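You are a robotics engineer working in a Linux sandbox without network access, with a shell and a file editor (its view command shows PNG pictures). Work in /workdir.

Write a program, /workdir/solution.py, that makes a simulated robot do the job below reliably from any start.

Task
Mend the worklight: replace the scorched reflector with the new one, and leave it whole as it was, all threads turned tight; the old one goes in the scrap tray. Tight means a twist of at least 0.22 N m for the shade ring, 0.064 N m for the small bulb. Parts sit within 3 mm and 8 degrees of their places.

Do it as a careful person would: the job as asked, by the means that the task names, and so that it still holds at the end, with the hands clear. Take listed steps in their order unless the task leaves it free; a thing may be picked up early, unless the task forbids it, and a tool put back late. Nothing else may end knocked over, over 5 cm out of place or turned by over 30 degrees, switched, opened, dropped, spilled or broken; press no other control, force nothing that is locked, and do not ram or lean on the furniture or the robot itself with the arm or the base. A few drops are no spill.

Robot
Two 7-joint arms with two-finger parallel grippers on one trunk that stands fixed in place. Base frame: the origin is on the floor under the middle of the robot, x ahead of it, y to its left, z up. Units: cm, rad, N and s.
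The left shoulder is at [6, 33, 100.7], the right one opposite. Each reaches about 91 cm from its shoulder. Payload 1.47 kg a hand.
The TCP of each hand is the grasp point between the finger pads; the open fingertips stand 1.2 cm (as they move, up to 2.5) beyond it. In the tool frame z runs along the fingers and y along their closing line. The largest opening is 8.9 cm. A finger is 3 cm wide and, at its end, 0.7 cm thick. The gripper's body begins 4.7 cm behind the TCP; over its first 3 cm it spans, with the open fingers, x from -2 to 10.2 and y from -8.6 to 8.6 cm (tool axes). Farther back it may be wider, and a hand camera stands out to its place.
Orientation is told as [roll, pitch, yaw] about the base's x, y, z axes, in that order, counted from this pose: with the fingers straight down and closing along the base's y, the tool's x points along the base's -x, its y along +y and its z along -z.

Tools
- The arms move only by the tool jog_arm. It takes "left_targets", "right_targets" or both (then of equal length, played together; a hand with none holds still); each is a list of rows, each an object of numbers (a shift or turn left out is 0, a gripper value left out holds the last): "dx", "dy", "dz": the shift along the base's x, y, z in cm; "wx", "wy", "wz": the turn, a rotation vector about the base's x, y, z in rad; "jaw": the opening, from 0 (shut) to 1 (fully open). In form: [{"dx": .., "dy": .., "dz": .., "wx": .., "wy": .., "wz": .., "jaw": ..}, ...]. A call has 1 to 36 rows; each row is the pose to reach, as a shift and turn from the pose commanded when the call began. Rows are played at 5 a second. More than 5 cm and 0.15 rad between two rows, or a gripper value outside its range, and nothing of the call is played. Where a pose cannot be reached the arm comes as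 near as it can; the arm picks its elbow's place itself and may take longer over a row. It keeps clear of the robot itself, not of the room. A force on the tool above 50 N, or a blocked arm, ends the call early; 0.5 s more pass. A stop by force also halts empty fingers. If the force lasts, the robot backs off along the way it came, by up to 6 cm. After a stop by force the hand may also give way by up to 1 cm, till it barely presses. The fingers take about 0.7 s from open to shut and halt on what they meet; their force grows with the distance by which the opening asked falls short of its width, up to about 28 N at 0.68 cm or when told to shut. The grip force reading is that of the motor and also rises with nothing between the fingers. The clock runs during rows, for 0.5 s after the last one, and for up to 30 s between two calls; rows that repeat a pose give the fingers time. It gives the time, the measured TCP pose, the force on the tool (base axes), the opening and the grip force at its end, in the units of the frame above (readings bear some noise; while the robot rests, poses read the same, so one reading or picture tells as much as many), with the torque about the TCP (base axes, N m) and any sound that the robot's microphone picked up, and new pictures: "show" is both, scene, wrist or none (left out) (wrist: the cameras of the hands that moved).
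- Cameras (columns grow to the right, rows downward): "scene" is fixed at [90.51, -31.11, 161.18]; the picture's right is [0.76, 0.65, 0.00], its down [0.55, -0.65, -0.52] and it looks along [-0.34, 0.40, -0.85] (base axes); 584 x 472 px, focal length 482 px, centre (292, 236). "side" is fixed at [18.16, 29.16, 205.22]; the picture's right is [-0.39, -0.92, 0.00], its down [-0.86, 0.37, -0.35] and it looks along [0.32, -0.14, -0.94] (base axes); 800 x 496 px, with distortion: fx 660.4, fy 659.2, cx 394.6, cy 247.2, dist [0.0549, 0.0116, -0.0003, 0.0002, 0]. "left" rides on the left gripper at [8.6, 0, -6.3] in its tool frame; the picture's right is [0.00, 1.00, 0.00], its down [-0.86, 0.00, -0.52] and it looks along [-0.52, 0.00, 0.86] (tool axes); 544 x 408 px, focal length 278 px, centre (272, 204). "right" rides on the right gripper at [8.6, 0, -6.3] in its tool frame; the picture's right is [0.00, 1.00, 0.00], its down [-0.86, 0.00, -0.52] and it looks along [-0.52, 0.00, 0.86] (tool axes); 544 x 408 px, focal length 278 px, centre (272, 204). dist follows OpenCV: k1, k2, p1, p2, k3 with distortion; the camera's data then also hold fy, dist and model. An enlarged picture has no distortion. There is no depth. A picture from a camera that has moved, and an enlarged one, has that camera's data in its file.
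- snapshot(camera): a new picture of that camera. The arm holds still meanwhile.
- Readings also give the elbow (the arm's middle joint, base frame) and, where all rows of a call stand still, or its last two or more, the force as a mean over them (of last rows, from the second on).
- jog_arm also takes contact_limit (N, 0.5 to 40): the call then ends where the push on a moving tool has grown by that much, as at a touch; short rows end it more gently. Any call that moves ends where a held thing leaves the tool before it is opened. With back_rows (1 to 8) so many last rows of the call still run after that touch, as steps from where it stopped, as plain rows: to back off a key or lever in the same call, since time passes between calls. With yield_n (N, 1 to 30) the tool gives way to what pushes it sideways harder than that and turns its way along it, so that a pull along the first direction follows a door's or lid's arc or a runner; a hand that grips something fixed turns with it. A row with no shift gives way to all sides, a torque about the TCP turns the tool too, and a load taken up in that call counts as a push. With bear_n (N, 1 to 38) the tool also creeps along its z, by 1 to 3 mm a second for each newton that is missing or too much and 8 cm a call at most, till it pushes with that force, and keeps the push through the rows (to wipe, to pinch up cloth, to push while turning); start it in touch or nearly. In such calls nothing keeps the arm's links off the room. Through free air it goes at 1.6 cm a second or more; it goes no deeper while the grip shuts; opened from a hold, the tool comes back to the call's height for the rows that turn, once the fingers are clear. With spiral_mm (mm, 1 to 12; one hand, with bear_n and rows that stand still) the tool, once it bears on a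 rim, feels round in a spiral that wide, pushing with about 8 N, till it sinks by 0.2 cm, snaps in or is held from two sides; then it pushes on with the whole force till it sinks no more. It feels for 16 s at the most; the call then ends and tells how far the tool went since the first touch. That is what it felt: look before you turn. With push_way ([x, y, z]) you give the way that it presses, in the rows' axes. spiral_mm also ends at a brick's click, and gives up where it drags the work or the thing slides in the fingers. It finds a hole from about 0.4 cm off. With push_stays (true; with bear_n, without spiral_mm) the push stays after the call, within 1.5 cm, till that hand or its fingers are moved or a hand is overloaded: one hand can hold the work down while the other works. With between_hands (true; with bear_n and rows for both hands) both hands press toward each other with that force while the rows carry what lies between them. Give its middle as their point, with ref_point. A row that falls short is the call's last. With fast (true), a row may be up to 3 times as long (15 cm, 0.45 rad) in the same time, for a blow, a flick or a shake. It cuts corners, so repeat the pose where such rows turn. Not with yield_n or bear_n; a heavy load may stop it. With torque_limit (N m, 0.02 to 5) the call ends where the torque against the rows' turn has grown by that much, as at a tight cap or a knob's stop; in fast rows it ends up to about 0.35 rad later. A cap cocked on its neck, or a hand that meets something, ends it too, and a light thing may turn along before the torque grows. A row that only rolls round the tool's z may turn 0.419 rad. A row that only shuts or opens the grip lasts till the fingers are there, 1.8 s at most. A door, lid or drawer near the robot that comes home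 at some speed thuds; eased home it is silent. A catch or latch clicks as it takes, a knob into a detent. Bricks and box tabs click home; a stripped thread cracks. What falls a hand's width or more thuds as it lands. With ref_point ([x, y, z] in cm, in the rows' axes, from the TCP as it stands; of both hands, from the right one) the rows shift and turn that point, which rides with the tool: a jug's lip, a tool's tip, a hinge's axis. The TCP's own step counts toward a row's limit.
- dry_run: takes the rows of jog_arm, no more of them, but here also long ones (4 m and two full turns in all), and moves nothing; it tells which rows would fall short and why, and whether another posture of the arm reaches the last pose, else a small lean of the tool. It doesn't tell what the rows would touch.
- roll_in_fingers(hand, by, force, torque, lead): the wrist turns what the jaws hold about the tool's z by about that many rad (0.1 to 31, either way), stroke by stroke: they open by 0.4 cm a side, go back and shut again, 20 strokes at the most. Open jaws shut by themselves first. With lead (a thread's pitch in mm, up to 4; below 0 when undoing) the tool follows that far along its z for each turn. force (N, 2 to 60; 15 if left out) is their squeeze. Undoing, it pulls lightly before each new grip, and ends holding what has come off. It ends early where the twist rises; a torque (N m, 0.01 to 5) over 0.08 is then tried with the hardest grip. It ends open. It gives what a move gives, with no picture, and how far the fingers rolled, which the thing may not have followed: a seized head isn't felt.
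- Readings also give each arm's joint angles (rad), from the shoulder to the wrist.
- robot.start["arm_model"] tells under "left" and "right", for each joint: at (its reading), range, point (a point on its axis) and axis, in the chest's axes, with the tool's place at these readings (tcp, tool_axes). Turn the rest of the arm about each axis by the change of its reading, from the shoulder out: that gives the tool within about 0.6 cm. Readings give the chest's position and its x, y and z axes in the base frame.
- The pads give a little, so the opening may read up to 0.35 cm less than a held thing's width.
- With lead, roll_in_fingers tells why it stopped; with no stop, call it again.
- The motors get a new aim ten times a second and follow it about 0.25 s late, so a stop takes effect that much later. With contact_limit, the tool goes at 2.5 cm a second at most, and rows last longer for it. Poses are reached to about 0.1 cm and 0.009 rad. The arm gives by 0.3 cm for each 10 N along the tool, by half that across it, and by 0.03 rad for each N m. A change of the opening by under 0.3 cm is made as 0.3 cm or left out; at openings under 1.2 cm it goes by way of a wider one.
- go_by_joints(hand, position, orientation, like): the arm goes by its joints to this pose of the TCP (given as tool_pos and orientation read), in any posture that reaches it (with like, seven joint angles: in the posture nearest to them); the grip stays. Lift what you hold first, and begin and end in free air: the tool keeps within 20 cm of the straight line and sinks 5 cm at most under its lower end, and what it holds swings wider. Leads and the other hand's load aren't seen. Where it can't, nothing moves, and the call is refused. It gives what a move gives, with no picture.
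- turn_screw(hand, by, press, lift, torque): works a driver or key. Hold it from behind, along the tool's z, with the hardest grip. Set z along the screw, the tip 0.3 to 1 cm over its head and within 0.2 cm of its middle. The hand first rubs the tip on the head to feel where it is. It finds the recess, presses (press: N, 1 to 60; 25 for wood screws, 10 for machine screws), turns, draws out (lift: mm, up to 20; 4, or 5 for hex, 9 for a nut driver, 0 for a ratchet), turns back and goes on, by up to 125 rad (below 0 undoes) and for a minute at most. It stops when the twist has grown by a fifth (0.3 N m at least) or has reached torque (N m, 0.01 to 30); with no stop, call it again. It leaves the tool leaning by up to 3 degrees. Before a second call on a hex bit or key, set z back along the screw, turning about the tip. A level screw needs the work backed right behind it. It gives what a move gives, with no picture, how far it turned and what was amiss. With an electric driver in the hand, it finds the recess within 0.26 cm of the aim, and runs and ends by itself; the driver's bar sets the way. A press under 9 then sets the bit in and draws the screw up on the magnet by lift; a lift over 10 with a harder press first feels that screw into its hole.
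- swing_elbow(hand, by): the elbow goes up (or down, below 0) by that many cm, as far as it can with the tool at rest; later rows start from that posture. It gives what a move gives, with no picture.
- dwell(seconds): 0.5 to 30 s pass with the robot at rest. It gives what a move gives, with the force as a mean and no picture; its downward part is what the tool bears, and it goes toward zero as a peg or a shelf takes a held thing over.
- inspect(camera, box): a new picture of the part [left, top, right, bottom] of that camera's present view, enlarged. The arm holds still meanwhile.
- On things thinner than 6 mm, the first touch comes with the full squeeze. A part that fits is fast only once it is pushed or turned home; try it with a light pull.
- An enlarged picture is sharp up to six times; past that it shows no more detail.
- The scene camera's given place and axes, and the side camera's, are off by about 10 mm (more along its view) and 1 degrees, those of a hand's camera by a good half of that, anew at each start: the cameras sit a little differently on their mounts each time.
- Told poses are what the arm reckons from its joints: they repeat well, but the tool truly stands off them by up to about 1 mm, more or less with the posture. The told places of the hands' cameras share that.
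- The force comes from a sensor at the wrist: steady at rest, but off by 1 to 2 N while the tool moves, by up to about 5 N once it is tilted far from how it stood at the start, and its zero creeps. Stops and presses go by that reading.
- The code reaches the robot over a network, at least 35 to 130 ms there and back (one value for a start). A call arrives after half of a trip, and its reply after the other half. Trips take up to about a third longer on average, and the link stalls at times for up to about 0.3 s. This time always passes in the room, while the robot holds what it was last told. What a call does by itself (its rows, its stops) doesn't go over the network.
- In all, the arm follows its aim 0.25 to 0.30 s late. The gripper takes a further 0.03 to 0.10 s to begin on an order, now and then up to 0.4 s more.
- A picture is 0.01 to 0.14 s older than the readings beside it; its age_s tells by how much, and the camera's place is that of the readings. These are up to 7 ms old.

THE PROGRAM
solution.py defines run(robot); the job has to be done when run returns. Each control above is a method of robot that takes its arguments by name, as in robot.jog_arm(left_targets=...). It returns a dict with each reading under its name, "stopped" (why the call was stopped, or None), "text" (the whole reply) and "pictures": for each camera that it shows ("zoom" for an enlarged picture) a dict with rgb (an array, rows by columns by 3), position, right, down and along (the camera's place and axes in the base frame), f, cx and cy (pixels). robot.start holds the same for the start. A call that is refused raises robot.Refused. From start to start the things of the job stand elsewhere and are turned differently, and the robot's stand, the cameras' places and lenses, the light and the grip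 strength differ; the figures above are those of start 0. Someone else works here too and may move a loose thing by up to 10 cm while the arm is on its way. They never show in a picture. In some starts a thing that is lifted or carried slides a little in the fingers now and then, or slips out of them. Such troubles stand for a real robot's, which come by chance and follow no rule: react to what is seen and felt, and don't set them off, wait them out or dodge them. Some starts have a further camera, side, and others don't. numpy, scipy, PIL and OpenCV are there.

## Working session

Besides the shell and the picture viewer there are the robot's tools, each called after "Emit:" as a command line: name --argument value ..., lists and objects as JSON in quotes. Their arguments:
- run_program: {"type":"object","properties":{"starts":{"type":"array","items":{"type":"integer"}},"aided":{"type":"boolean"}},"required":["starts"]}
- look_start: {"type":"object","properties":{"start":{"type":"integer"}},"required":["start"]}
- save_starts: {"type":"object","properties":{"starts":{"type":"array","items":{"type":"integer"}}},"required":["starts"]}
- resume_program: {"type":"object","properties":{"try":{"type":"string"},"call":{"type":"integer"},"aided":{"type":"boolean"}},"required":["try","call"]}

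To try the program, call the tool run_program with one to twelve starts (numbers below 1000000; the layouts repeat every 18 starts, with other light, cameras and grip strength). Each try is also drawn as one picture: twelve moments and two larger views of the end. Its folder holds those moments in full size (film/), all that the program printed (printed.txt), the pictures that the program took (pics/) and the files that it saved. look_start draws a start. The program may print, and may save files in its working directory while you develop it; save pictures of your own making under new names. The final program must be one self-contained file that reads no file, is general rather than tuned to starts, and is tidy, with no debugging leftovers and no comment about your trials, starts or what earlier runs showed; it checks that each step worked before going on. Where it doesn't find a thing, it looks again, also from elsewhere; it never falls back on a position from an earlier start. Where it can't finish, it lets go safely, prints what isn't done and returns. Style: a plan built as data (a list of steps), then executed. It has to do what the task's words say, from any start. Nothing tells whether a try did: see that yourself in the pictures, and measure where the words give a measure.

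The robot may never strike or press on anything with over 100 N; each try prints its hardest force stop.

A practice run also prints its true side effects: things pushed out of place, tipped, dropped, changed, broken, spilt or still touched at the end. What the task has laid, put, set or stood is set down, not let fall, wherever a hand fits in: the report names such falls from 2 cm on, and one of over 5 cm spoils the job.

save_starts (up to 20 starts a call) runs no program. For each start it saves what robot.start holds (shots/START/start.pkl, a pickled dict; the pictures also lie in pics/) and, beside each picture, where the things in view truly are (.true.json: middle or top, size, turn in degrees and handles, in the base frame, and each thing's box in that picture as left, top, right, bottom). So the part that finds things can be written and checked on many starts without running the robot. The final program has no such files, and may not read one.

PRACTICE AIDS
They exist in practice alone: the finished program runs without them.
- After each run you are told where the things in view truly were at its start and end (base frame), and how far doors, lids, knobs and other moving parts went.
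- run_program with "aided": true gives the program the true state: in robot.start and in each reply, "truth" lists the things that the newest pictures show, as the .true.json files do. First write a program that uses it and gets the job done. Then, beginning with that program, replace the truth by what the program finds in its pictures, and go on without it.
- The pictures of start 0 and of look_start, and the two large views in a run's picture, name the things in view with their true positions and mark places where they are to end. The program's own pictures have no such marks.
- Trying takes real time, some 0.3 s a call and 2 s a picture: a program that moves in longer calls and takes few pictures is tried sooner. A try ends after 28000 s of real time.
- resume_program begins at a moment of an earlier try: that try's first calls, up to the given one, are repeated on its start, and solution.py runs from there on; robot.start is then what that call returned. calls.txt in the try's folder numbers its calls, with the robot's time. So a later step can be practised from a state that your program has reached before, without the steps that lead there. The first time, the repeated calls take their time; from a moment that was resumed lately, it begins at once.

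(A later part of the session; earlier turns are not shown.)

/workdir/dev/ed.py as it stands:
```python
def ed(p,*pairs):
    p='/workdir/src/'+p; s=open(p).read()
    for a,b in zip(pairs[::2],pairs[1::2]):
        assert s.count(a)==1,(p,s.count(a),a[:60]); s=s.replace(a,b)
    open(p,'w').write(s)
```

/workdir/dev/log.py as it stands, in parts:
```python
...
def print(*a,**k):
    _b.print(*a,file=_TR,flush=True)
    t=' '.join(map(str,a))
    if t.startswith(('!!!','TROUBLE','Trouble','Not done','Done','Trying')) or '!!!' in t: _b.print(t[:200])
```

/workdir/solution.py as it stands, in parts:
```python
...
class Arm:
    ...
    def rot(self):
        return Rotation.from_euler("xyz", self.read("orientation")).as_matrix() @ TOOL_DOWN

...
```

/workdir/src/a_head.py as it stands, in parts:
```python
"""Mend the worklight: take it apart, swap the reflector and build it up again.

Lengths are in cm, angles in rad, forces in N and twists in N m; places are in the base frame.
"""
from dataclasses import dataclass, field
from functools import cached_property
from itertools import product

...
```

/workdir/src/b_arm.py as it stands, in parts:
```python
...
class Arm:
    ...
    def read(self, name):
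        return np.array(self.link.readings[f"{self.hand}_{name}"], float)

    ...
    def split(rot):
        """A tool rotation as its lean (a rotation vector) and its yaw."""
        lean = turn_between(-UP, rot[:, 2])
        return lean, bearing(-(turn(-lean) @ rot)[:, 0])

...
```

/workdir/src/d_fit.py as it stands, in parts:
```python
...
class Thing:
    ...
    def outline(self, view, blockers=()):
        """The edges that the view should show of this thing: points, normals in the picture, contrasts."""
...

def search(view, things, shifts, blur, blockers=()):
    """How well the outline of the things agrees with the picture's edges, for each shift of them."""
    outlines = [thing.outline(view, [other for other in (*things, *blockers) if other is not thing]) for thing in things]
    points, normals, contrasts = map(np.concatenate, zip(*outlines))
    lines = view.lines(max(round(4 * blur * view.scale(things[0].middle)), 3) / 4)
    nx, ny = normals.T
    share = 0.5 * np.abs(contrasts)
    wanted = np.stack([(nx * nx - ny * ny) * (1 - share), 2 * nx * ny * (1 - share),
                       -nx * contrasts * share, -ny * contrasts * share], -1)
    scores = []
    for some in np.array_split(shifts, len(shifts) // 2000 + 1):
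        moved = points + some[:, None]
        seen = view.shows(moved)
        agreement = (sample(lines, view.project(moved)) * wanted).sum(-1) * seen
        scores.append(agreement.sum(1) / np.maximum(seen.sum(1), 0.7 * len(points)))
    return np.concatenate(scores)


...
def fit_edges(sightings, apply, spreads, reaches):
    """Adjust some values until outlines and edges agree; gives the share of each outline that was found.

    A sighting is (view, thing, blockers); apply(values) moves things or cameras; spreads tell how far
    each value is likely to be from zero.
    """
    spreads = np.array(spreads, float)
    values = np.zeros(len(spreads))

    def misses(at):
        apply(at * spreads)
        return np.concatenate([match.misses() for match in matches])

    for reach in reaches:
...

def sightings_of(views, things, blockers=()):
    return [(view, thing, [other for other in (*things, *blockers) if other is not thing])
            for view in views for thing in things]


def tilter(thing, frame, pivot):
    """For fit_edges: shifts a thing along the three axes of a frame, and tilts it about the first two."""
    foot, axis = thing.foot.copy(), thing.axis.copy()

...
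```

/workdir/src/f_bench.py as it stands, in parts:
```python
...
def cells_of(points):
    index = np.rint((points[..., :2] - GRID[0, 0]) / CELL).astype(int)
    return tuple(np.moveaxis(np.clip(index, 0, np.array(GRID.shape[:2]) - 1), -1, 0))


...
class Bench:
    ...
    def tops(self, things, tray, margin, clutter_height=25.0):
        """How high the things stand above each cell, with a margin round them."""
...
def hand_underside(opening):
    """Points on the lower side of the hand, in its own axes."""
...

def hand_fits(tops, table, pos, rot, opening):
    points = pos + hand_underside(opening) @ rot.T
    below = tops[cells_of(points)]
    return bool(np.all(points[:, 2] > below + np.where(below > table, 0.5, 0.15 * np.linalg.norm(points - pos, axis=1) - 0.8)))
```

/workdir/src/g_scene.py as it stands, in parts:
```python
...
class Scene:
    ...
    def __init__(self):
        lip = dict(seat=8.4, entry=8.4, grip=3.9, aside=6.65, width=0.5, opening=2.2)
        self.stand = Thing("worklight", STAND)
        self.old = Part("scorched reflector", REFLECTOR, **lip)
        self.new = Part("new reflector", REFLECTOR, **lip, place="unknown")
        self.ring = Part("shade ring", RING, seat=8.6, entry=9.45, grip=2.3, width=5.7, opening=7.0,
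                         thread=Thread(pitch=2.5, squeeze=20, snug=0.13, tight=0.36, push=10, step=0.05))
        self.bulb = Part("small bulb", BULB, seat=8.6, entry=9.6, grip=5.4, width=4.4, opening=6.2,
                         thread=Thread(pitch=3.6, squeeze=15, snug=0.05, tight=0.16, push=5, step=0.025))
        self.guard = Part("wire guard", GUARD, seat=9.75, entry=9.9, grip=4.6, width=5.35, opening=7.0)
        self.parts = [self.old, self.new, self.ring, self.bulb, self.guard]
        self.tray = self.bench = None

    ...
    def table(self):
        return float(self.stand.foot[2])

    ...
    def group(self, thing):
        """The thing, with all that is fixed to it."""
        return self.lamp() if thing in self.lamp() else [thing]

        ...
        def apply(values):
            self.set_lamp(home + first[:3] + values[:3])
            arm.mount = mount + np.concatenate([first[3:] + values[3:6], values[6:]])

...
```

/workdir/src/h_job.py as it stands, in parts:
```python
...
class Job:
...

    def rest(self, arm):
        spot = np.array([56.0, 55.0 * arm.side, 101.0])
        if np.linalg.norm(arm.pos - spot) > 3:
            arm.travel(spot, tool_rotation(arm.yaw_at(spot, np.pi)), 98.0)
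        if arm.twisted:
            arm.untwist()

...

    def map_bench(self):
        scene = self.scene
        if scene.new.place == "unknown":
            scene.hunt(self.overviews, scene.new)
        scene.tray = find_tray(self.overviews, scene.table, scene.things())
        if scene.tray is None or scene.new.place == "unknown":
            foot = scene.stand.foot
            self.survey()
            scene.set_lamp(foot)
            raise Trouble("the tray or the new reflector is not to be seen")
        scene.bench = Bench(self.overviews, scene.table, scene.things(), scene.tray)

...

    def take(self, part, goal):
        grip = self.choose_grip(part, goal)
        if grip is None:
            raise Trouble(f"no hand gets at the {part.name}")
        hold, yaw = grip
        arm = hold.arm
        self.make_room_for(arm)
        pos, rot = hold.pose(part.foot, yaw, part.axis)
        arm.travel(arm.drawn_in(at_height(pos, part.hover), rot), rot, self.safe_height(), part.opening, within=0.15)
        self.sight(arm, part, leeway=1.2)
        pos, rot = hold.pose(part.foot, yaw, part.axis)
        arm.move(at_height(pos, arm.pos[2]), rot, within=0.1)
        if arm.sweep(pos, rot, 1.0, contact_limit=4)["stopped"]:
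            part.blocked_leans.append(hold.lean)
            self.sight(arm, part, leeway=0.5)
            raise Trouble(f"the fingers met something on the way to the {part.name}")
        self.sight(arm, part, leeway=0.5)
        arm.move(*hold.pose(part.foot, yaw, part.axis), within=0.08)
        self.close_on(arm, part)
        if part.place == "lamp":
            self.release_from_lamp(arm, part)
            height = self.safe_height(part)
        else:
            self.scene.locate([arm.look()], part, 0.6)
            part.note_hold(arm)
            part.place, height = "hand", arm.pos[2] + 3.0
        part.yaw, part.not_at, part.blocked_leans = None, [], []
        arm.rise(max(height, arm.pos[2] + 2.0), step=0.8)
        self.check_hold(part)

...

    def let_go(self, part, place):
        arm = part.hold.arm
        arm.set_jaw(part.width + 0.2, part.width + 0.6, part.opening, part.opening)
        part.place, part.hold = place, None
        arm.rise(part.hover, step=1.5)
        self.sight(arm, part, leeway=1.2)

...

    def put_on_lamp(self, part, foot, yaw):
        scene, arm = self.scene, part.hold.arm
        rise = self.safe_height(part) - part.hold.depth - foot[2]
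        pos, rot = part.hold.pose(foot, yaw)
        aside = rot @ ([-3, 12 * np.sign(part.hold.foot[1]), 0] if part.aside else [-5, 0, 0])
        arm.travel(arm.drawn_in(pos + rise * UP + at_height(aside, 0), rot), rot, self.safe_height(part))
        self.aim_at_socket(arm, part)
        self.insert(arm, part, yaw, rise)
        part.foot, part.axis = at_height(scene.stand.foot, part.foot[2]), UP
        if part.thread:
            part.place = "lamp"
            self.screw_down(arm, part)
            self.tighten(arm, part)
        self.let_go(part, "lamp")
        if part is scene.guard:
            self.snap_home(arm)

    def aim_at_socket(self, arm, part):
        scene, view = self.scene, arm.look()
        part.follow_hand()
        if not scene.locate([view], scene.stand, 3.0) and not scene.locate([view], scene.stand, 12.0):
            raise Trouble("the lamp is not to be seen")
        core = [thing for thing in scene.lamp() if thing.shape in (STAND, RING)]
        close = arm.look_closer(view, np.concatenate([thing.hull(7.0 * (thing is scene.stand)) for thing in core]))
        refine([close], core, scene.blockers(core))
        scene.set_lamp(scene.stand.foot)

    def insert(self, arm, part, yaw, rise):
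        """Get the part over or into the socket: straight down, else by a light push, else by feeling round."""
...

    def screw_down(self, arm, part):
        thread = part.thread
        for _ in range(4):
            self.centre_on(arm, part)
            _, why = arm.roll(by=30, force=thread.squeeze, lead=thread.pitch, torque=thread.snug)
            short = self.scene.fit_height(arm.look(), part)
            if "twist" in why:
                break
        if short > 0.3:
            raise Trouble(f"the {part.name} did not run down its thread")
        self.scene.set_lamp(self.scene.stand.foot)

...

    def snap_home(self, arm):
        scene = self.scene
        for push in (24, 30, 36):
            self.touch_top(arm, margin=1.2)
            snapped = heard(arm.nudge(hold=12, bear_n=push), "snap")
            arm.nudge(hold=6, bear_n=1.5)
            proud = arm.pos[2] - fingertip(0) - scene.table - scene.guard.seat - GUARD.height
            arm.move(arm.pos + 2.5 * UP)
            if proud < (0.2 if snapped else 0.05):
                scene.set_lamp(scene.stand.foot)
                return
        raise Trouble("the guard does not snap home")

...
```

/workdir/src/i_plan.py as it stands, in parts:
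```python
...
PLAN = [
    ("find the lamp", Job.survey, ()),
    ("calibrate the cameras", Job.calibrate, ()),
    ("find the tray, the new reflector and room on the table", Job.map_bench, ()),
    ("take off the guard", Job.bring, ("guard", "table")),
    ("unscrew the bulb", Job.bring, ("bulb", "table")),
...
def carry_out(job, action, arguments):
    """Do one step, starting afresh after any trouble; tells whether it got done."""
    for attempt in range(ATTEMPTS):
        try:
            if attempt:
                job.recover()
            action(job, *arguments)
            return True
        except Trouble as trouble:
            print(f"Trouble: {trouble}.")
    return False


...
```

```bash
cd /workdir && python3 - <<'E'
import glob,re
import numpy as np
P={'shade':[], 'small':[]}
for f in sorted(glob.glob('/workdir/runs/0[34]*/trace.txt')):
    L=open(f).read().split('\n')
    for i,l in enumerate(L):
        if l.startswith('TIGHTEN'):
            j=i-1; T=[]
            while 'bear_n' in L[j]:
                T.append((float(re.search(r' T (\S+)',L[j]).group(1)))); j-=1
            if T: P[l[8:13]].append(max(T))
for k,v in P.items(): print(k,len(v),np.percentile(v,[0,10,50,90,100]).round(2), sorted(v)[-6:])
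E
grep -A16 -m1 "'lead': 3.6" runs/038_start119/trace.txt | cut -c1-250
```

```text
shade 52 [0.36 0.37 0.42 0.53 0.69] [0.53, 0.53, 0.54, 0.55, 0.68, 0.69]
small 47 [0.16 0.21 0.42 0.55 0.64] [0.55, 0.56, 0.57, 0.59, 0.61, 0.64]
   #260 roll l t679 [55.06, 1.67, 86.32] [0.016, -0.007, 0.658] F [-0.02, 0.16, 0.15] T 0.02 w 6.24 j7 -1.717 {'by': 30, 'force': 15, 'lead': 3.6, 'torque': 0.05} ['fingers rolled: 15.01', 'strokes: 7', 'stopped: the twist at the wrist rose to the to
FIT_HEIGHT small bul@[55.1   1.65 80.7 ] lamp err[0.1  0.05 0.07] tilt 0/0 0.08  
SCREW_DOWN small bul@[55.11  1.65 80.62] lamp err[ 0.11  0.05 -0.01] tilt 0/0   
   #262 jog_ l t680 [55.06, 1.67, 86.33] [0.016, -0.007, 0.658] F [-0.04, 0.16, 0.14] T 0.02 w 6.24 j7 -1.717  
   #263 jog_ l t683 [55.12, 1.75, 86.0] [0.0, 0.002, 2.576] F [-0.5, 0.6, 0.1] T 0.02 w 6.24 j7 0.065  
   #264 jog_ l t686 [55.08, 1.61, 86.04] [0.0, 0.002, 2.576] F [0.02, 0.22, 0.46] T 0.02 w 4.42 j7 0.068  
   #265 jog_ l t687 [55.08, 1.61, 86.04] [0.0, 0.003, 2.576] F [-2.23, 1.74, 4.97] T 0.03 w 4.42 j7 0.066 {'bear_n': 5} 
   #266 jog_ l t688 [55.08, 1.61, 86.04] [0.0, 0.005, 2.55] F [-2.62, 2.07, 5.33] T 0.13 w 4.42 j7 0.044 {'bear_n': 5} 
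   #267 jog_ l t690 [55.08, 1.61, 86.04] [0.0, 0.004, 2.524] F [-2.61, 2.03, 5.28] T 0.13 w 4.42 j7 0.019 {'bear_n': 5} 
   #268 jog_ l t691 [55.08, 1.61, 86.03] [0.0, 0.005, 2.503] F [-2.62, 2.02, 5.31] T 0.13 w 4.42 j7 -0.002 {'bear_n': 5} 
   #269 jog_ l t693 [55.08, 1.61, 86.03] [0.0, 0.003, 2.48] F [-2.36, 1.65, 4.71] T 0.14 w 4.42 j7 -0.024 {'bear_n': 5} 
   #270 jog_ l t694 [55.08, 1.61, 86.03] [0.002, 0.005, 2.452] F [-2.5, 1.21, 4.7] T 0.13 w 4.42 j7 -0.051 {'bear_n': 5} 
   #271 jog_ l t696 [55.08, 1.6, 86.03] [0.0, 0.005, 2.431] F [-2.89, 1.52, 5.35] T 0.14 w 4.42 j7 -0.07 {'bear_n': 5} 
   #272 jog_ l t697 [55.08, 1.6, 86.03] [0.002, 0.007, 2.405] F [-2.94, 1.59, 5.14] T 0.13 w 4.42 j7 -0.094 {'bear_n': 5} 
   #273 jog_ l t698 [55.08, 1.6, 86.03] [0.0, 0.005, 2.379] F [-2.85, 1.94, 5.29] T 0.14 w 4.42 j7 -0.119 {'bear_n': 5} 
   #274 jog_ l t700 [55.08, 1.6, 86.02] [0.0, 0.005, 2.368] F [-3.06, 1.53, 5.33] T 0.61 w 4.42 j7 -0.129 {'bear_n': 5} 
   #275 jog_ l t701 [55.08, 1.61, 86.02] [0.0, 0.003, 2.367] F [-0.82, 0.09, 1.14] T 0.54 w 4.42 j7 -0.129 {'bear_n': 1} 
```

```bash
cd /workdir && cat src/*.py > /tmp/all.py && awk 'length>120{print FILENAME": "FNR": "length}' src/*.py; python3 - <<'E'
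import ast,re,collections
s=open('/tmp/all.py').read(); t=ast.parse(s)
names=set()
for n in ast.walk(t):
    if isinstance(n,(ast.FunctionDef,ast.ClassDef)): names.add(n.name)
    if isinstance(n,ast.Name) and isinstance(n.ctx,ast.Store): names.add(n.id)
    if isinstance(n,ast.Attribute) and isinstance(n.ctx,ast.Store): names.add(n.attr)
    if isinstance(n,ast.alias): names.add(n.asname or n.name)
for n in sorted(names):
    c=len(re.findall(r'\b'+re.escape(n)+r'\b',s))
    if c<2: print('unused',n)
for f in ast.walk(t):
    if isinstance(f,ast.FunctionDef):
        st={n.id for n in ast.walk(f) if isinstance(n,ast.Name) and isinstance(n.ctx,ast.Store)}|{a.arg for a in f.args.args}
        ld={n.id for n in ast.walk(f) if isinstance(n,ast.Name) and isinstance(n.ctx,ast.Load)}
        u=st-ld-{'_','self'}
        if u: print(f.name,u)
E
python3 -m pyflakes /tmp/all.py 2>&1 | head -3; python3 -m pycodestyle --version 2>&1 | head -1
```

```text
src/d_fit.py: 133: 121
src/f_bench.py: 203: 127
python3.13: No module named pyflakes
python3.13: No module named pycodestyle
```

```bash
cd /workdir && python3 - <<'E'
import sys; sys.path.insert(0,'dev')
from ed import ed
ed('a_head.py','''"""Mend the worklight: take it apart, swap the reflector and build it up again.

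Lengths''','''"""Mend the worklight: take it apart, swap the reflector and build it up again.

The hand cameras find each thing by fitting its outline to the edges in their pictures. Guard, bulb and
ring wait on bare spots of the table. Threads are turned until the wrist feels that they are tight.
The steps are listed in PLAN, at the end of the file.

Lengths''')
ed('d_fit.py','''    outlines = [thing.outline(view, [other for other in (*things, *blockers) if other is not thing]) for thing in things]
''','''    outlines = [thing.outline(view, others) for _, thing, others in sightings_of([view], things, blockers)]
''',
'''def sightings_of(views, things, blockers=()):
    return [(view, thing, [other for other in (*things, *blockers) if other is not thing])
            for view in views for thing in things]


''','',
'''def search(view, things, shifts, blur, blockers=()):
''','''def sightings_of(views, things, blockers=()):
    """Each thing in each view, with all that may hide it there."""
    return [(view, thing, [other for other in (*things, *blockers) if other is not thing])
            for view in views for thing in things]


def search(view, things, shifts, blur, blockers=()):
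''',
'''    A sighting is (view, thing, blockers); apply(values) moves things or cameras; spreads tell how far
    each value is likely to be from zero.
''','''    apply(values) moves things or cameras; spreads tell how far each value is likely to be from zero;
    reaches tell, round by round, how far from the outline to look for edges.
''')
ed('f_bench.py','''def hand_fits(tops, table, pos, rot, opening):
    points = pos + hand_underside(opening) @ rot.T
    below = tops[cells_of(points)]
    return bool(np.all(points[:, 2] > below + np.where(below > table, 0.5, 0.15 * np.linalg.norm(points - pos, axis=1) - 0.8)))
''','''def hand_fits(tops, table, pos, rot, opening):
    """Whether the hand in this pose stays above a height map; only the fingertips may come close to the table."""
    points = pos + hand_underside(opening) @ rot.T
    below = tops[cells_of(points)]
    margins = np.where(below > table, 0.5, 0.15 * np.linalg.norm(points - pos, axis=1) - 0.8)
    return bool(np.all(points[:, 2] > below + margins))
''')
ed('g_scene.py','push=5, step=0.025','push=5, step=0.012')
ed('h_job.py','''    def rest(self, arm):
''','''    def rest(self, arm):
        """Park an arm high up on its own side."""
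''',
'''    def map_bench(self):
''','''    def map_bench(self):
        """Pick out the new reflector, the tray and the bare parts of the table; else take other views."""
''',
'''    def take(self, part, goal):
''','''    def take(self, part, goal):
        """Grip a part where it is, free it from the lamp if it is on it, and lift it."""
''',
'''    def let_go(self, part, place):
''','''    def let_go(self, part, place):
        """Open the fingers gently, rise, and look that the part has stayed."""
''',
'''    def put_on_lamp(self, part, foot, yaw):
''','''    def put_on_lamp(self, part, foot, yaw):
        """Set the held part on the socket, and make it fast."""
''',
'''    def aim_at_socket(self, arm, part):
''','''    def aim_at_socket(self, arm, part):
        """Look past the held part to see just where the socket is."""
''',
'''    def screw_down(self, arm, part):
''','''    def screw_down(self, arm, part):
        """Run the part down its thread until it is snug, and look that it has come to its seat."""
''',
'''    def snap_home(self, arm):
''','''    def snap_home(self, arm):
        """Press on the guard's cap until it snaps in, and feel that it stands no higher than it should."""
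''')
ed('i_plan.py','''        except Trouble as trouble:
''','''        except (Trouble, ValueError) as trouble:
''')
E
cat src/*.py > solution.py && python -c "import solution" && awk 'length>120{print FILENAME": "FNR": "length}' solution.py; wc solution.py; grep -n "open(\|pickle\|import" solution.py; cp solution.py dev/clean_042.py
```

```text
 1620  8773 74869 solution.py
9:from dataclasses import dataclass, field
10:from functools import cached_property
11:from itertools import product
13:import cv2
14:import numpy as np
15:from scipy import interpolate, ndimage
16:from scipy.spatial.transform import Rotation
```

Emit:
run_program --starts '[200,201,202,203,204,205,206,207,208,209,210,211]'

```text
start 200: the program ran to its end; ended at 825 s after 324 calls; force stops 0; side effects: none; picture: runs/042_start200/film.png
truly, at the start (base frame, cm): worklight middle [61.9, 7.0, 77.3], turned -89.0 degrees; new reflector middle [61.5, 31.0, 73.5], turned 82.0 degrees; shade ring middle [61.9, 7.0, 81.5], turned -89.0 degrees; small bulb middle [61.9, 7.0, 84.3], turned -89.0 degrees; wire guard middle [61.9, 7.0, 85.4], turned -89.0 degrees; scorched reflector middle [61.9, 7.0, 81.9], turned -89.0 degrees; scrap tray top [64.8, -18.1, 72.4], turned -81.0 degrees; scrap tray middle [64.8, -18.1, 73.7], turned -81.0 degrees
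truly, at the end (base frame, cm): worklight middle [61.9, 7.0, 77.3], turned -90.0 degrees; new reflector middle [62.0, 6.9, 81.9], turned 57.0 degrees; shade ring middle [61.9, 7.0, 81.5], turned 22.0 degrees; small bulb middle [61.9, 7.0, 84.3], turned 88.0 degrees; wire guard middle [61.9, 7.0, 85.4], turned -93.0 degrees; scorched reflector middle [64.5, -17.9, 73.9], turned -27.0 degrees; scrap tray top [64.8, -18.1, 72.4], turned -81.0 degrees; extension cord middle [58.2, 58.2, 67.3]; stripped cord end middle [77.0, 53.3, 72.7], turned 48.0 degrees; plug cover middle [78.3, 52.0, 73.1], turned 48.0 degrees; lead plug middle [78.3, 52.0, 72.4], turned 48.0 degrees; brass pin middle [79.3, 49.8, 72.6], turned 48.0 degrees; white plug middle [83.7, 52.0, 76.1], turned 172.0 degrees; brass pin middle [80.6, 51.3, 72.6], turned 48.0 degrees; three-way socket block middle [78.7, 42.3, 73.0], turned -171.0 degrees; white plug middle [84.1, 44.7, 75.6], turned -161.0 degrees
truly, parts that move: pliers handle turns from 0 (shut) to 36 (open) degrees: 0 at the start, 0 to 0 on the way, 0 at the end; outlet switch turns from -12 (shut) to 12 (open) degrees: -12 at the start, -12 to -12 on the way, -12 at the end
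Done: the worklight is whole again, and the scorched reflector is in the tray.

start 201: the program ran to its end; ended at 877 s after 339 calls; force stops 0; side effects: none; picture: runs/042_start201/film.png
truly, at the start (base frame, cm): worklight middle [65.5, 10.0, 77.3], turned -108.0 degrees; new reflector middle [67.1, 44.5, 73.5], turned -174.0 degrees; shade ring middle [65.5, 10.0, 81.5], turned -108.0 degrees; small bulb middle [65.5, 10.0, 84.3], turned -108.0 degrees; wire guard middle [65.5, 10.0, 85.4], turned -108.0 degrees; scorched reflector middle [65.5, 10.0, 81.9], turned -108.0 degrees; scrap tray top [73.0, -17.0, 72.4], turned -87.0 degrees
truly, at the end (base frame, cm): worklight middle [65.6, 10.0, 77.3], turned -109.0 degrees; new reflector middle [65.5, 10.1, 81.9], turned 152.0 degrees; shade ring middle [65.6, 10.0, 81.5], turned -132.0 degrees; small bulb middle [65.6, 10.0, 84.3], turned -118.0 degrees; wire guard middle [65.6, 10.0, 85.4], turned 143.0 degrees; scorched reflector middle [73.0, -16.7, 73.9], turned -165.0 degrees; scrap tray top [73.0, -17.0, 72.4], turned -87.0 degrees; pliers handle middle [74.7, 74.4, 81.0], turned to 0.0 degrees (shut 0.0, open 36.0); steel pliers middle [75.2, 73.2, 80.9], turned -90.0 degrees; extension cord middle [63.2, 63.2, 67.3]; plug cover middle [83.3, 57.0, 73.1], turned 48.0 degrees; lead plug middle [83.3, 57.0, 72.4], turned 48.0 degrees; three-way socket block middle [83.7, 47.3, 73.0], turned -171.0 degrees; black screwdriver middle [76.6, 82.0, 81.4], turned 95.0 degrees; white plug middle [88.7, 57.0, 76.1], turned 172.0 degrees; white plug middle [89.1, 49.7, 75.6], turned -161.0 degrees
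truly, parts that move: pliers handle turns from 0 (shut) to 36 (open) degrees: 0 at the start, 0 to 0 on the way, 0 at the end; right box flap turns from 0 (shut) to 212 (open) degrees: 212 at the start, 212 to 212 on the way, 212 at the end; outlet switch turns from -12 (shut) to 12 (open) degrees: -12 at the start, -12 to -12 on the way, -12 at the end
Trouble: the wire guard is no longer where it was.
Done: the worklight is whole again, and the scorched reflector is in the tray.

start 202: the program ran to its end; ended at 809 s after 326 calls; force stops 0; side effects: none; picture: runs/042_start202/film.png
truly, at the start (base frame, cm): worklight middle [49.5, -5.9, 77.3], turned -139.0 degrees; new reflector middle [50.6, 18.2, 73.5], turned -138.0 degrees; shade ring middle [49.5, -5.9, 81.5], turned -139.0 degrees; small bulb middle [49.5, -5.9, 84.3], turned -139.0 degrees; wire guard middle [49.5, -5.9, 85.4], turned -139.0 degrees; scorched reflector middle [49.5, -5.9, 81.9], turned -139.0 degrees; scrap tray top [53.9, -35.1, 72.4], turned -93.0 degrees; orange tester screwdriver middle [68.0, 20.1, 72.6], turned -12.0 degrees; white plug middle [72.2, 17.9, 74.0], turned 161.0 degrees; white plug middle [72.8, 14.1, 73.3], turned -151.0 degrees; white plug middle [74.7, 10.0, 73.7], turned 85.0 degrees; steel colander middle [77.5, 15.6, 76.3], turned -117.0 degrees; scrap tray middle [53.9, -35.1, 73.7], turned -93.0 degrees; white plug middle [76.5, 20.7, 73.4], turned 137.0 degrees; white plug middle [78.5, 9.2, 73.7], turned -82.0 degrees; white plug middle [78.7, 17.2, 74.3], turned -72.0 degrees
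truly, at the end (base frame, cm): worklight middle [49.6, -5.8, 77.3], turned -139.0 degrees; new reflector middle [49.6, -6.0, 81.9], turned -160.0 degrees; shade ring middle [49.6, -5.8, 81.5], turned 38.0 degrees; small bulb middle [49.6, -5.8, 84.3], turned 37.0 degrees; wire guard middle [49.6, -5.8, 85.4], turned -136.0 degrees; scorched reflector middle [53.6, -34.9, 73.9], turned -172.0 degrees; scrap tray top [53.9, -35.1, 72.4], turned -93.0 degrees; pliers handle middle [59.7, 59.4, 81.0], turned to 0.0 degrees (shut 0.0, open 36.0); steel pliers middle [60.2, 58.2, 80.9], turned -90.0 degrees; insulating tape roll middle [66.4, 62.1, 81.4], turned -70.0 degrees; glass cup middle [71.6, 58.9, 83.9], turned -90.0 degrees; black screwdriver middle [61.6, 67.0, 81.4], turned 95.0 degrees; left box flap middle [79.7, 49.9, 79.0], turned to 204.0 degrees (shut 0.0, open 204.0); plug cover middle [68.3, 42.0, 73.1], turned 48.0 degrees; white plug middle [73.7, 42.0, 76.1], turned 172.0 degrees; lead plug middle [68.3, 42.0, 72.4], turned 48.0 degrees
truly, parts that move: outlet switch turns from -12 (shut) to 12 (open) degrees: -12 at the start, -12 to -12 on the way, -12 at the end; lamp switch turns from -12 (shut) to 12 (open) degrees: -12 at the start, -12 to -12 on the way, -12 at the end; pliers handle turns from 0 (shut) to 36 (open) degrees: 0 at the start, 0 to 0 on the way, 0 at the end; left box flap turns from 0 (shut) to 204 (open) degrees: 204 at the start, 204 to 204 on the way, 204 at the end
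Done: the worklight is whole again, and the scorched reflector is in the tray.

start 203: the program ran to its end; ended at 841 s after 329 calls; force stops 0; side effects: none; picture: runs/042_start203/film.png
truly, at the start (base frame, cm): worklight middle [72.0, 12.3, 77.3], turned -86.0 degrees; new reflector middle [69.6, 35.8, 73.5], turned 103.0 degrees; shade ring middle [72.0, 12.3, 81.5], turned -86.0 degrees; small bulb middle [72.0, 12.3, 84.3], turned -86.0 degrees; wire guard middle [72.0, 12.3, 85.4], turned -86.0 degrees; scorched reflector middle [72.0, 12.3, 81.9], turned -86.0 degrees; scrap tray top [73.0, -31.3, 72.4], turned -91.0 degrees
truly, at the end (base frame, cm): worklight middle [72.0, 12.4, 77.3], turned -86.0 degrees; new reflector middle [72.1, 12.4, 81.9], turned 80.0 degrees; shade ring middle [72.0, 12.4, 81.5], turned 176.0 degrees; small bulb middle [72.0, 12.4, 84.3], turned -105.0 degrees; wire guard middle [72.0, 12.4, 85.4], turned -90.0 degrees; scorched reflector middle [73.1, -31.2, 73.9], turned -141.0 degrees; scrap tray top [73.0, -31.3, 72.4], turned -91.0 degrees; pliers handle middle [79.7, 64.4, 81.0], turned to 0.0 degrees (shut 0.0, open 36.0); steel pliers middle [80.2, 63.2, 80.9], turned -90.0 degrees; extension cord middle [68.2, 53.2, 67.3]; black screwdriver middle [81.6, 72.0, 81.4], turned 95.0 degrees; insulating tape roll middle [86.4, 67.1, 81.4], turned -70.0 degrees; scrap tray middle [73.0, -31.3, 73.7], turned -91.0 degrees; glass cup middle [91.6, 63.9, 83.9], turned -90.0 degrees; plug cover middle [88.3, 47.0, 73.1], turned 48.0 degrees; lead plug middle [88.3, 47.0, 72.4], turned 48.0 degrees
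truly, parts that move: pliers handle turns from 0 (shut) to 36 (open) degrees: 0 at the start, 0 to 0 on the way, 0 at the end; right box flap turns from 0 (shut) to 212 (open) degrees: 212 at the start, 212 to 212 on the way, 212 at the end; outlet switch turns from -12 (shut) to 12 (open) degrees: -12 at the start, -12 to -12 on the way, -12 at the end
Done: the worklight is whole again, and the scorched reflector is in the tray.

start 204: the program ran to its end; ended at 819 s after 331 calls; force stops 0; side effects: none; picture: runs/042_start204/film.png
truly, at the start (base frame, cm): worklight middle [49.7, 2.9, 77.3], turned -125.0 degrees; new reflector middle [50.3, 29.6, 73.5], turned 98.0 degrees; shade ring middle [49.7, 2.9, 81.5], turned -125.0 degrees; small bulb middle [49.7, 2.9, 84.3], turned -125.0 degrees; wire guard middle [49.7, 2.9, 85.4], turned -125.0 degrees; scorched reflector middle [49.7, 2.9, 81.9], turned -125.0 degrees; scrap tray top [52.6, -29.4, 72.4], turned -96.0 degrees; scrap tray middle [52.6, -29.4, 73.7], turned -96.0 degrees; worklight leaflet middle [79.2, -11.3, 85.3], turned -90.0 degrees; orange tester screwdriver middle [68.0, 25.1, 72.6], turned -12.0 degrees
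truly, at the end (base frame, cm): worklight middle [49.7, 2.9, 77.3], turned -126.0 degrees; new reflector middle [49.8, 2.9, 81.9], turned 66.0 degrees; shade ring middle [49.7, 2.9, 81.5], turned 59.0 degrees; small bulb middle [49.7, 2.9, 84.3], turned -144.0 degrees; wire guard middle [49.7, 2.9, 85.4], turned -125.0 degrees; scorched reflector middle [52.5, -29.5, 73.9], turned -77.0 degrees; scrap tray top [52.6, -29.4, 72.4], turned -96.0 degrees; plug cover middle [68.3, 47.0, 73.1], turned 48.0 degrees; white plug middle [73.7, 47.0, 76.1], turned 172.0 degrees; lead plug middle [68.3, 47.0, 72.4], turned 48.0 degrees; left box flap middle [79.7, 54.9, 79.0], turned to 204.0 degrees (shut 0.0, open 204.0); brass pin middle [70.6, 46.3, 72.6], turned 48.0 degrees; white plug middle [75.9, 49.8, 74.6], turned 135.0 degrees; white plug middle [78.3, 49.1, 76.0], turned 100.0 degrees; white plug middle [73.9, 42.6, 74.6], turned 1.0 degrees; white plug middle [76.3, 44.1, 75.0], turned -5.0 degrees
truly, parts that move: outlet switch turns from -12 (shut) to 12 (open) degrees: -12 at the start, -12 to -12 on the way, -12 at the end; lamp switch turns from -12 (shut) to 12 (open) degrees: -12 at the start, -12 to -12 on the way, -12 at the end; top bench drawer slides from 0 (shut) to 414 (open) mm: 0 at the start, 0 to 0 on the way, 0 at the end; pliers handle turns from 0 (shut) to 36 (open) degrees: 0 at the start, 0 to 0 on the way, 0 at the end; left box flap turns from 0 (shut) to 204 (open) degrees: 204 at the start, 204 to 204 on the way, 204 at the end; right box flap turns from 0 (shut) to 212 (open) degrees: 212 at the start, 212 to 212 on the way, 212 at the end
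Done: the worklight is whole again, and the scorched reflector is in the tray.

start 205: the program ran to its end; ended at 847 s after 330 calls; force stops 0; side effects: none; picture: runs/042_start205/film.png
truly, at the start (base frame, cm): worklight middle [64.6, 5.7, 77.3], turned -104.0 degrees; new reflector middle [65.4, 25.8, 73.5], turned 90.0 degrees; shade ring middle [64.6, 5.7, 81.5], turned -104.0 degrees; small bulb middle [64.6, 5.7, 84.3], turned -104.0 degrees; wire guard middle [64.6, 5.7, 85.4], turned -104.0 degrees; scorched reflector middle [64.6, 5.7, 81.9], turned -104.0 degrees; scrap tray top [72.4, -20.8, 72.4], turned -102.0 degrees; scrap tray middle [72.4, -20.8, 73.7], turned -102.0 degrees
truly, at the end (base frame, cm): worklight middle [64.6, 5.7, 77.3], turned -105.0 degrees; new reflector middle [64.6, 5.6, 81.9], turned 71.0 degrees; shade ring middle [64.6, 5.7, 81.5], turned -123.0 degrees; small bulb middle [64.6, 5.7, 84.3], turned -125.0 degrees; wire guard middle [64.6, 5.7, 85.4], turned -102.0 degrees; scorched reflector middle [72.4, -20.9, 73.9], turned -92.0 degrees; scrap tray top [72.4, -20.8, 72.4], turned -102.0 degrees; pliers handle middle [74.7, 69.4, 81.0], turned to 0.0 degrees (shut 0.0, open 36.0); steel pliers middle [75.2, 68.2, 80.9], turned -90.0 degrees; extension cord middle [63.2, 58.2, 67.3]; insulating tape roll middle [81.4, 72.1, 81.4], turned -70.0 degrees; black screwdriver middle [76.6, 77.0, 81.4], turned 95.0 degrees; glass cup middle [86.6, 68.9, 83.9], turned -90.0 degrees; plug cover middle [83.3, 52.0, 73.1], turned 48.0 degrees; lead plug middle [83.3, 52.0, 72.4], turned 48.0 degrees; white plug middle [88.7, 52.0, 76.1], turned 172.0 degrees
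truly, parts that move: pliers handle turns from 0 (shut) to 36 (open) degrees: 0 at the start, 0 to 0 on the way, 0 at the end; right box flap turns from 0 (shut) to 212 (open) degrees: 212 at the start, 212 to 212 on the way, 212 at the end; outlet switch turns from -12 (shut) to 12 (open) degrees: -12 at the start, -12 to -12 on the way, -12 at the end
Done: the worklight is whole again, and the scorched reflector is in the tray.

start 206: the program ran to its end; ended at 780 s after 325 calls; force stops 0; side effects: none; picture: runs/042_start206/film.png
truly, at the start (base frame, cm): worklight middle [57.2, 4.5, 77.3], turned -87.0 degrees; new reflector middle [55.2, 26.5, 73.5], turned -88.0 degrees; shade ring middle [57.2, 4.5, 81.5], turned -87.0 degrees; small bulb middle [57.2, 4.5, 84.3], turned -87.0 degrees; wire guard middle [57.2, 4.5, 85.4], turned -87.0 degrees; scorched reflector middle [57.2, 4.5, 81.9], turned -87.0 degrees; scrap tray top [59.9, -27.1, 72.4], turned -109.0 degrees; scrap tray middle [59.9, -27.1, 73.7], turned -109.0 degrees
truly, at the end (base frame, cm): worklight middle [57.2, 4.4, 77.3], turned -92.0 degrees; new reflector middle [57.3, 4.5, 81.9], turned -116.0 degrees; shade ring middle [57.2, 4.4, 81.5], turned 90.0 degrees; small bulb middle [57.2, 4.4, 84.3], turned 87.0 degrees; wire guard middle [57.2, 4.4, 85.4], turned -87.0 degrees; scorched reflector middle [59.9, -26.8, 73.9], turned -107.0 degrees; scrap tray top [59.9, -27.1, 72.4], turned -109.0 degrees; pliers handle middle [64.7, 64.4, 81.0], turned to 0.0 degrees (shut 0.0, open 36.0); steel pliers middle [65.2, 63.2, 80.9], turned -90.0 degrees; insulating tape roll middle [71.4, 67.1, 81.4], turned -70.0 degrees; glass cup middle [76.6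, 63.9, 83.9], turned -90.0 degrees; black screwdriver middle [66.6, 72.0, 81.4], turned 95.0 degrees; stripped cord end middle [72.0, 48.3, 72.7], turned 48.0 degrees; plug cover middle [73.3, 47.0, 73.1], turned 48.0 degrees; extension cord middle [53.2, 53.2, 67.3]; lead plug middle [73.3, 47.0, 72.4], turned 48.0 degrees
truly, parts that move: outlet switch turns from -12 (shut) to 12 (open) degrees: -12 at the start, -12 to -12 on the way, -12 at the end; lamp switch turns from -12 (shut) to 12 (open) degrees: -12 at the start, -12 to -12 on the way, -12 at the end; pliers handle turns from 0 (shut) to 36 (open) degrees: 0 at the start, 0 to 0 on the way, 0 at the end; left box flap turns from 0 (shut) to 204 (open) degrees: 204 at the start, 204 to 204 on the way, 204 at the end
Done: the worklight is whole again, and the scorched reflector is in the tray.

start 207: the program ran to its end; ended at 837 s after 326 calls; force stops 0; side effects: none; picture: runs/042_start207/film.png
truly, at the start (base frame, cm): worklight middle [65.7, -17.7, 77.3], turned -118.0 degrees; new reflector middle [66.2, 17.6, 73.5], turned 1.0 degrees; shade ring middle [65.7, -17.7, 81.5], turned -118.0 degrees; small bulb middle [65.7, -17.7, 84.3], turned -118.0 degrees; wire guard middle [65.7, -17.7, 85.4], turned -118.0 degrees; scorched reflector middle [65.7, -17.7, 81.9], turned -118.0 degrees; scrap tray top [70.6, -45.0, 72.4], turned -82.0 degrees
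truly, at the end (base frame, cm): worklight middle [65.7, -17.7, 77.3], turned -119.0 degrees; new reflector middle [65.8, -17.6, 81.9], turned -61.0 degrees; shade ring middle [65.7, -17.7, 81.5], turned -132.0 degrees; small bulb middle [65.7, -17.7, 84.3], turned -120.0 degrees; wire guard middle [65.7, -17.7, 85.4], turned -119.0 degrees; scorched reflector middle [70.7, -44.8, 73.9], turned -167.0 degrees; scrap tray top [70.6, -45.0, 72.4], turned -82.0 degrees; pliers handle middle [74.7, 54.4, 81.0], turned to 0.0 degrees (shut 0.0, open 36.0); black screwdriver middle [76.6, 62.0, 81.4], turned 95.0 degrees; insulating tape roll middle [81.4, 57.1, 81.4], turned -70.0 degrees; scrap tray middle [70.6, -45.0, 73.7], turned -82.0 degrees; glass cup middle [86.6, 53.9, 83.9], turned -90.0 degrees; extension cord middle [63.2, 43.2, 67.3]; plug cover middle [83.3, 37.0, 73.1], turned 48.0 degrees; black lamp plug middle [88.5, -50.9, 72.7], turned -150.0 degrees; lead plug middle [83.3, 37.0, 72.4], turned 48.0 degrees
truly, parts that move: pliers handle turns from 0 (shut) to 36 (open) degrees: 0 at the start, 0 to 0 on the way, 0 at the end; outlet switch turns from -12 (shut) to 12 (open) degrees: -12 at the start, -12 to -12 on the way, -12 at the end; lamp switch turns from -12 (shut) to 12 (open) degrees: -12 at the start, -12 to -12 on the way, -12 at the end; top bench drawer slides from 0 (shut) to 414 (open) mm: 0 at the start, 0 to 0 on the way, 0 at the end
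Done: the worklight is whole again, and the scorched reflector is in the tray.

start 208: the program ran to its end; ended at 816 s after 327 calls; force stops 0; side effects: none; picture: runs/042_start208/film.png
truly, at the start (base frame, cm): worklight middle [64.0, -6.4, 77.3], turned -63.0 degrees; new reflector middle [69.8, 14.7, 73.5], turned -1.0 degrees; shade ring middle [64.0, -6.4, 81.5], turned -63.0 degrees; small bulb middle [64.0, -6.4, 84.3], turned -63.0 degrees; wire guard middle [64.0, -6.4, 85.4], turned -63.0 degrees; scorched reflector middle [64.0, -6.4, 81.9], turned -63.0 degrees; scrap tray top [68.0, -34.1, 72.4], turned -86.0 degrees
truly, at the end (base frame, cm): worklight middle [64.0, -6.4, 77.3], turned -65.0 degrees; new reflector middle [64.0, -6.3, 81.9], turned -45.0 degrees; shade ring middle [64.0, -6.4, 81.5], turned 85.0 degrees; small bulb middle [64.0, -6.4, 84.3], turned 118.0 degrees; wire guard middle [64.0, -6.4, 85.4], turned -62.0 degrees; scorched reflector middle [68.0, -33.9, 73.9], turned -77.0 degrees; scrap tray top [68.0, -34.1, 72.4], turned -86.0 degrees; pliers handle middle [74.7, 54.4, 81.0], turned to 0.0 degrees (shut 0.0, open 36.0); steel pliers middle [75.2, 53.2, 80.9], turned -90.0 degrees; black screwdriver middle [76.6, 62.0, 81.4], turned 95.0 degrees; insulating tape roll middle [81.4, 57.1, 81.4], turned -70.0 degrees; glass cup middle [86.6, 53.9, 83.9], turned -90.0 degrees; extension cord middle [63.2, 43.2, 67.3]; scrap tray middle [68.0, -34.1, 73.7], turned -86.0 degrees; plug cover middle [83.3, 37.0, 73.1], turned 48.0 degrees; black lamp plug middle [88.5, -50.9, 72.7], turned -150.0 degrees
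truly, parts that move: pliers handle turns from 0 (shut) to 36 (open) degrees: 0 at the start, 0 to 0 on the way, 0 at the end; outlet switch turns from -12 (shut) to 12 (open) degrees: -12 at the start, -12 to -12 on the way, -12 at the end; lamp switch turns from -12 (shut) to 12 (open) degrees: -12 at the start, -12 to -12 on the way, -12 at the end; top bench drawer slides from 0 (shut) to 414 (open) mm: 0 at the start, 0 to 0 on the way, 0 at the end
Done: the worklight is whole again, and the scorched reflector is in the tray.

start 209: the program ran to its end; ended at 832 s after 329 calls; force stops 0; side effects: none; picture: runs/042_start209/film.png
truly, at the start (base frame, cm): worklight middle [55.0, 1.6, 77.3], turned -55.0 degrees; new reflector middle [55.7, 23.3, 73.5], turned -97.0 degrees; shade ring middle [55.0, 1.6, 81.5], turned -55.0 degrees; small bulb middle [55.0, 1.6, 84.3], turned -55.0 degrees; wire guard middle [55.0, 1.6, 85.4], turned -55.0 degrees; scorched reflector middle [55.0, 1.6, 81.9], turned -55.0 degrees; scrap tray top [58.0, -25.0, 72.4], turned -85.0 degrees; scrap tray middle [58.0, -25.0, 73.7], turned -85.0 degrees; orange tester screwdriver middle [73.0, 20.1, 72.6], turned -12.0 degrees; white plug middle [77.2, 17.9, 74.0], turned 161.0 degrees; white plug middle [77.8, 14.1, 73.3], turned -151.0 degrees; three-way socket block middle [73.7, 32.3, 73.0], turned -171.0 degrees
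truly, at the end (base frame, cm): worklight middle [55.0, 2.0, 77.3], turned -59.0 degrees; new reflector middle [54.9, 1.9, 81.9], turned -126.0 degrees; shade ring middle [55.0, 2.0, 81.5], turned 120.0 degrees; small bulb middle [55.0, 2.0, 84.3], turned 118.0 degrees; wire guard middle [55.0, 2.0, 85.4], turned -52.0 degrees; scorched reflector middle [58.0, -24.9, 73.9], turned 10.0 degrees; scrap tray top [58.0, -25.0, 72.4], turned -85.0 degrees; pliers handle middle [64.7, 59.4, 81.0], turned to 0.0 degrees (shut 0.0, open 36.0); steel pliers middle [65.2, 58.2, 80.9], turned -90.0 degrees; insulating tape roll middle [71.4, 62.1, 81.4], turned -70.0 degrees; black screwdriver middle [66.6, 67.0, 81.4], turned 95.0 degrees; glass cup middle [76.6, 58.9, 83.9], turned -90.0 degrees; extension cord middle [53.2, 48.2, 67.3]; plug cover middle [73.3, 42.0, 73.1], turned 48.0 degrees; lead plug middle [73.3, 42.0, 72.4], turned 48.0 degrees; white plug middle [78.7, 42.0, 76.1], turned 172.0 degrees
truly, parts that move: outlet switch turns from -12 (shut) to 12 (open) degrees: -12 at the start, -12 to -12 on the way, -12 at the end; pliers handle turns from 0 (shut) to 36 (open) degrees: 0 at the start, 0 to 0 on the way, 0 at the end; right box flap turns from 0 (shut) to 212 (open) degrees: 212 at the start, 212 to 212 on the way, 212 at the end
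Done: the worklight is whole again, and the scorched reflector is in the tray.

start 210: the program ran to its end; ended at 806 s after 329 calls; force stops 0; side effects: none; picture: runs/042_start210/film.png
truly, at the start (base frame, cm): worklight middle [50.5, -0.1, 77.3], turned -59.0 degrees; new reflector middle [50.5, 23.5, 73.5], turned 76.0 degrees; shade ring middle [50.5, -0.1, 81.5], turned -59.0 degrees; small bulb middle [50.5, -0.1, 84.3], turned -59.0 degrees; wire guard middle [50.5, -0.1, 85.4], turned -59.0 degrees; scorched reflector middle [50.5, -0.1, 81.9], turned -59.0 degrees; scrap tray top [58.3, -32.0, 72.4], turned -92.0 degrees; scrap tray middle [58.3, -32.0, 73.7], turned -92.0 degrees; orange tester screwdriver middle [68.0, 20.1, 72.6], turned -12.0 degrees; white plug middle [72.2, 17.9, 74.0], turned 161.0 degrees; worklight leaflet middle [80.0, -15.0, 85.3], turned -90.0 degrees
truly, at the end (base frame, cm): worklight middle [50.4, -0.1, 77.3], turned -60.0 degrees; new reflector middle [50.4, -0.2, 81.9], turned 49.0 degrees; shade ring middle [50.4, -0.1, 81.5], turned 119.0 degrees; small bulb middle [50.4, -0.1, 84.3], turned 119.0 degrees; wire guard middle [50.4, -0.1, 85.4], turned -51.0 degrees; scorched reflector middle [58.1, -31.7, 73.9], turned -94.0 degrees; scrap tray top [58.3, -32.0, 72.4], turned -92.0 degrees; pliers handle middle [59.7, 59.4, 81.0], turned to 0.0 degrees (shut 0.0, open 36.0); steel pliers middle [60.2, 58.2, 80.9], turned -90.0 degrees; insulating tape roll middle [66.4, 62.1, 81.4], turned -70.0 degrees; glass cup middle [71.6, 58.9, 83.9], turned -90.0 degrees; black screwdriver middle [61.6, 67.0, 81.4], turned 95.0 degrees; left box flap middle [79.7, 49.9, 79.0], turned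 to 204.0 degrees (shut 0.0, open 204.0); plug cover middle [68.3, 42.0, 73.1], turned 48.0 degrees; white plug middle [73.7, 42.0, 76.1], turned 172.0 degrees; lead plug middle [68.3, 42.0, 72.4], turned 48.0 degrees
truly, parts that move: outlet switch turns from -12 (shut) to 12 (open) degrees: -12 at the start, -12 to -12 on the way, -12 at the end; lamp switch turns from -12 (shut) to 12 (open) degrees: -12 at the start, -12 to -12 on the way, -12 at the end; pliers handle turns from 0 (shut) to 36 (open) degrees: 0 at the start, 0 to 0 on the way, 0 at the end; left box flap turns from 0 (shut) to 204 (open) degrees: 204 at the start, 204 to 204 on the way, 204 at the end
Done: the worklight is whole again, and the scorched reflector is in the tray.

start 211: the program ran to its end; ended at 815 s after 325 calls; force stops 0; side effects: none; picture: runs/042_start211/film.png
truly, at the start (base frame, cm): worklight middle [67.2, -12.6, 77.3], turned -67.0 degrees; new reflector middle [61.1, 19.2, 73.5], turned 91.0 degrees; shade ring middle [67.2, -12.6, 81.5], turned -67.0 degrees; small bulb middle [67.2, -12.6, 84.3], turned -67.0 degrees; wire guard middle [67.2, -12.6, 85.4], turned -67.0 degrees; scorched reflector middle [67.2, -12.6, 81.9], turned -67.0 degrees; scrap tray top [63.1, -36.3, 72.4], turned -89.0 degrees; scrap tray middle [63.1, -36.3, 73.7], turned -89.0 degrees
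truly, at the end (base frame, cm): worklight middle [67.3, -12.6, 77.3], turned -68.0 degrees; new reflector middle [67.3, -12.5, 81.9], turned 17.0 degrees; shade ring middle [67.3, -12.6, 81.5], turned -87.0 degrees; small bulb middle [67.3, -12.6, 84.3], turned -73.0 degrees; wire guard middle [67.3, -12.6, 85.4], turned -68.0 degrees; scorched reflector middle [63.1, -36.4, 73.9], turned -91.0 degrees; scrap tray top [63.1, -36.3, 72.4], turned -89.0 degrees; pliers handle middle [69.7, 59.4, 81.0], turned to 0.0 degrees (shut 0.0, open 36.0); steel pliers middle [70.2, 58.2, 80.9], turned -90.0 degrees; black screwdriver middle [71.6, 67.0, 81.4], turned 95.0 degrees; insulating tape roll middle [76.4, 62.1, 81.4], turned -70.0 degrees; glass cup middle [81.6, 58.9, 83.9], turned -90.0 degrees; extension cord middle [58.2, 48.2, 67.3]; scrap tray middle [63.1, -36.3, 73.7], turned -89.0 degrees; stripped cord end middle [77.0, 43.3, 72.7], turned 48.0 degrees; plug cover middle [78.3, 42.0, 73.1], turned 48.0 degrees
truly, parts that move: pliers handle turns from 0 (shut) to 36 (open) degrees: 0 at the start, 0 to 0 on the way, 0 at the end; outlet switch turns from -12 (shut) to 12 (open) degrees: -12 at the start, -12 to -12 on the way, -12 at the end; lamp switch turns from -12 (shut) to 12 (open) degrees: -12 at the start, -12 to -12 on the way, -12 at the end
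Done: the worklight is whole again, and the scorched reflector is in the tray.
```

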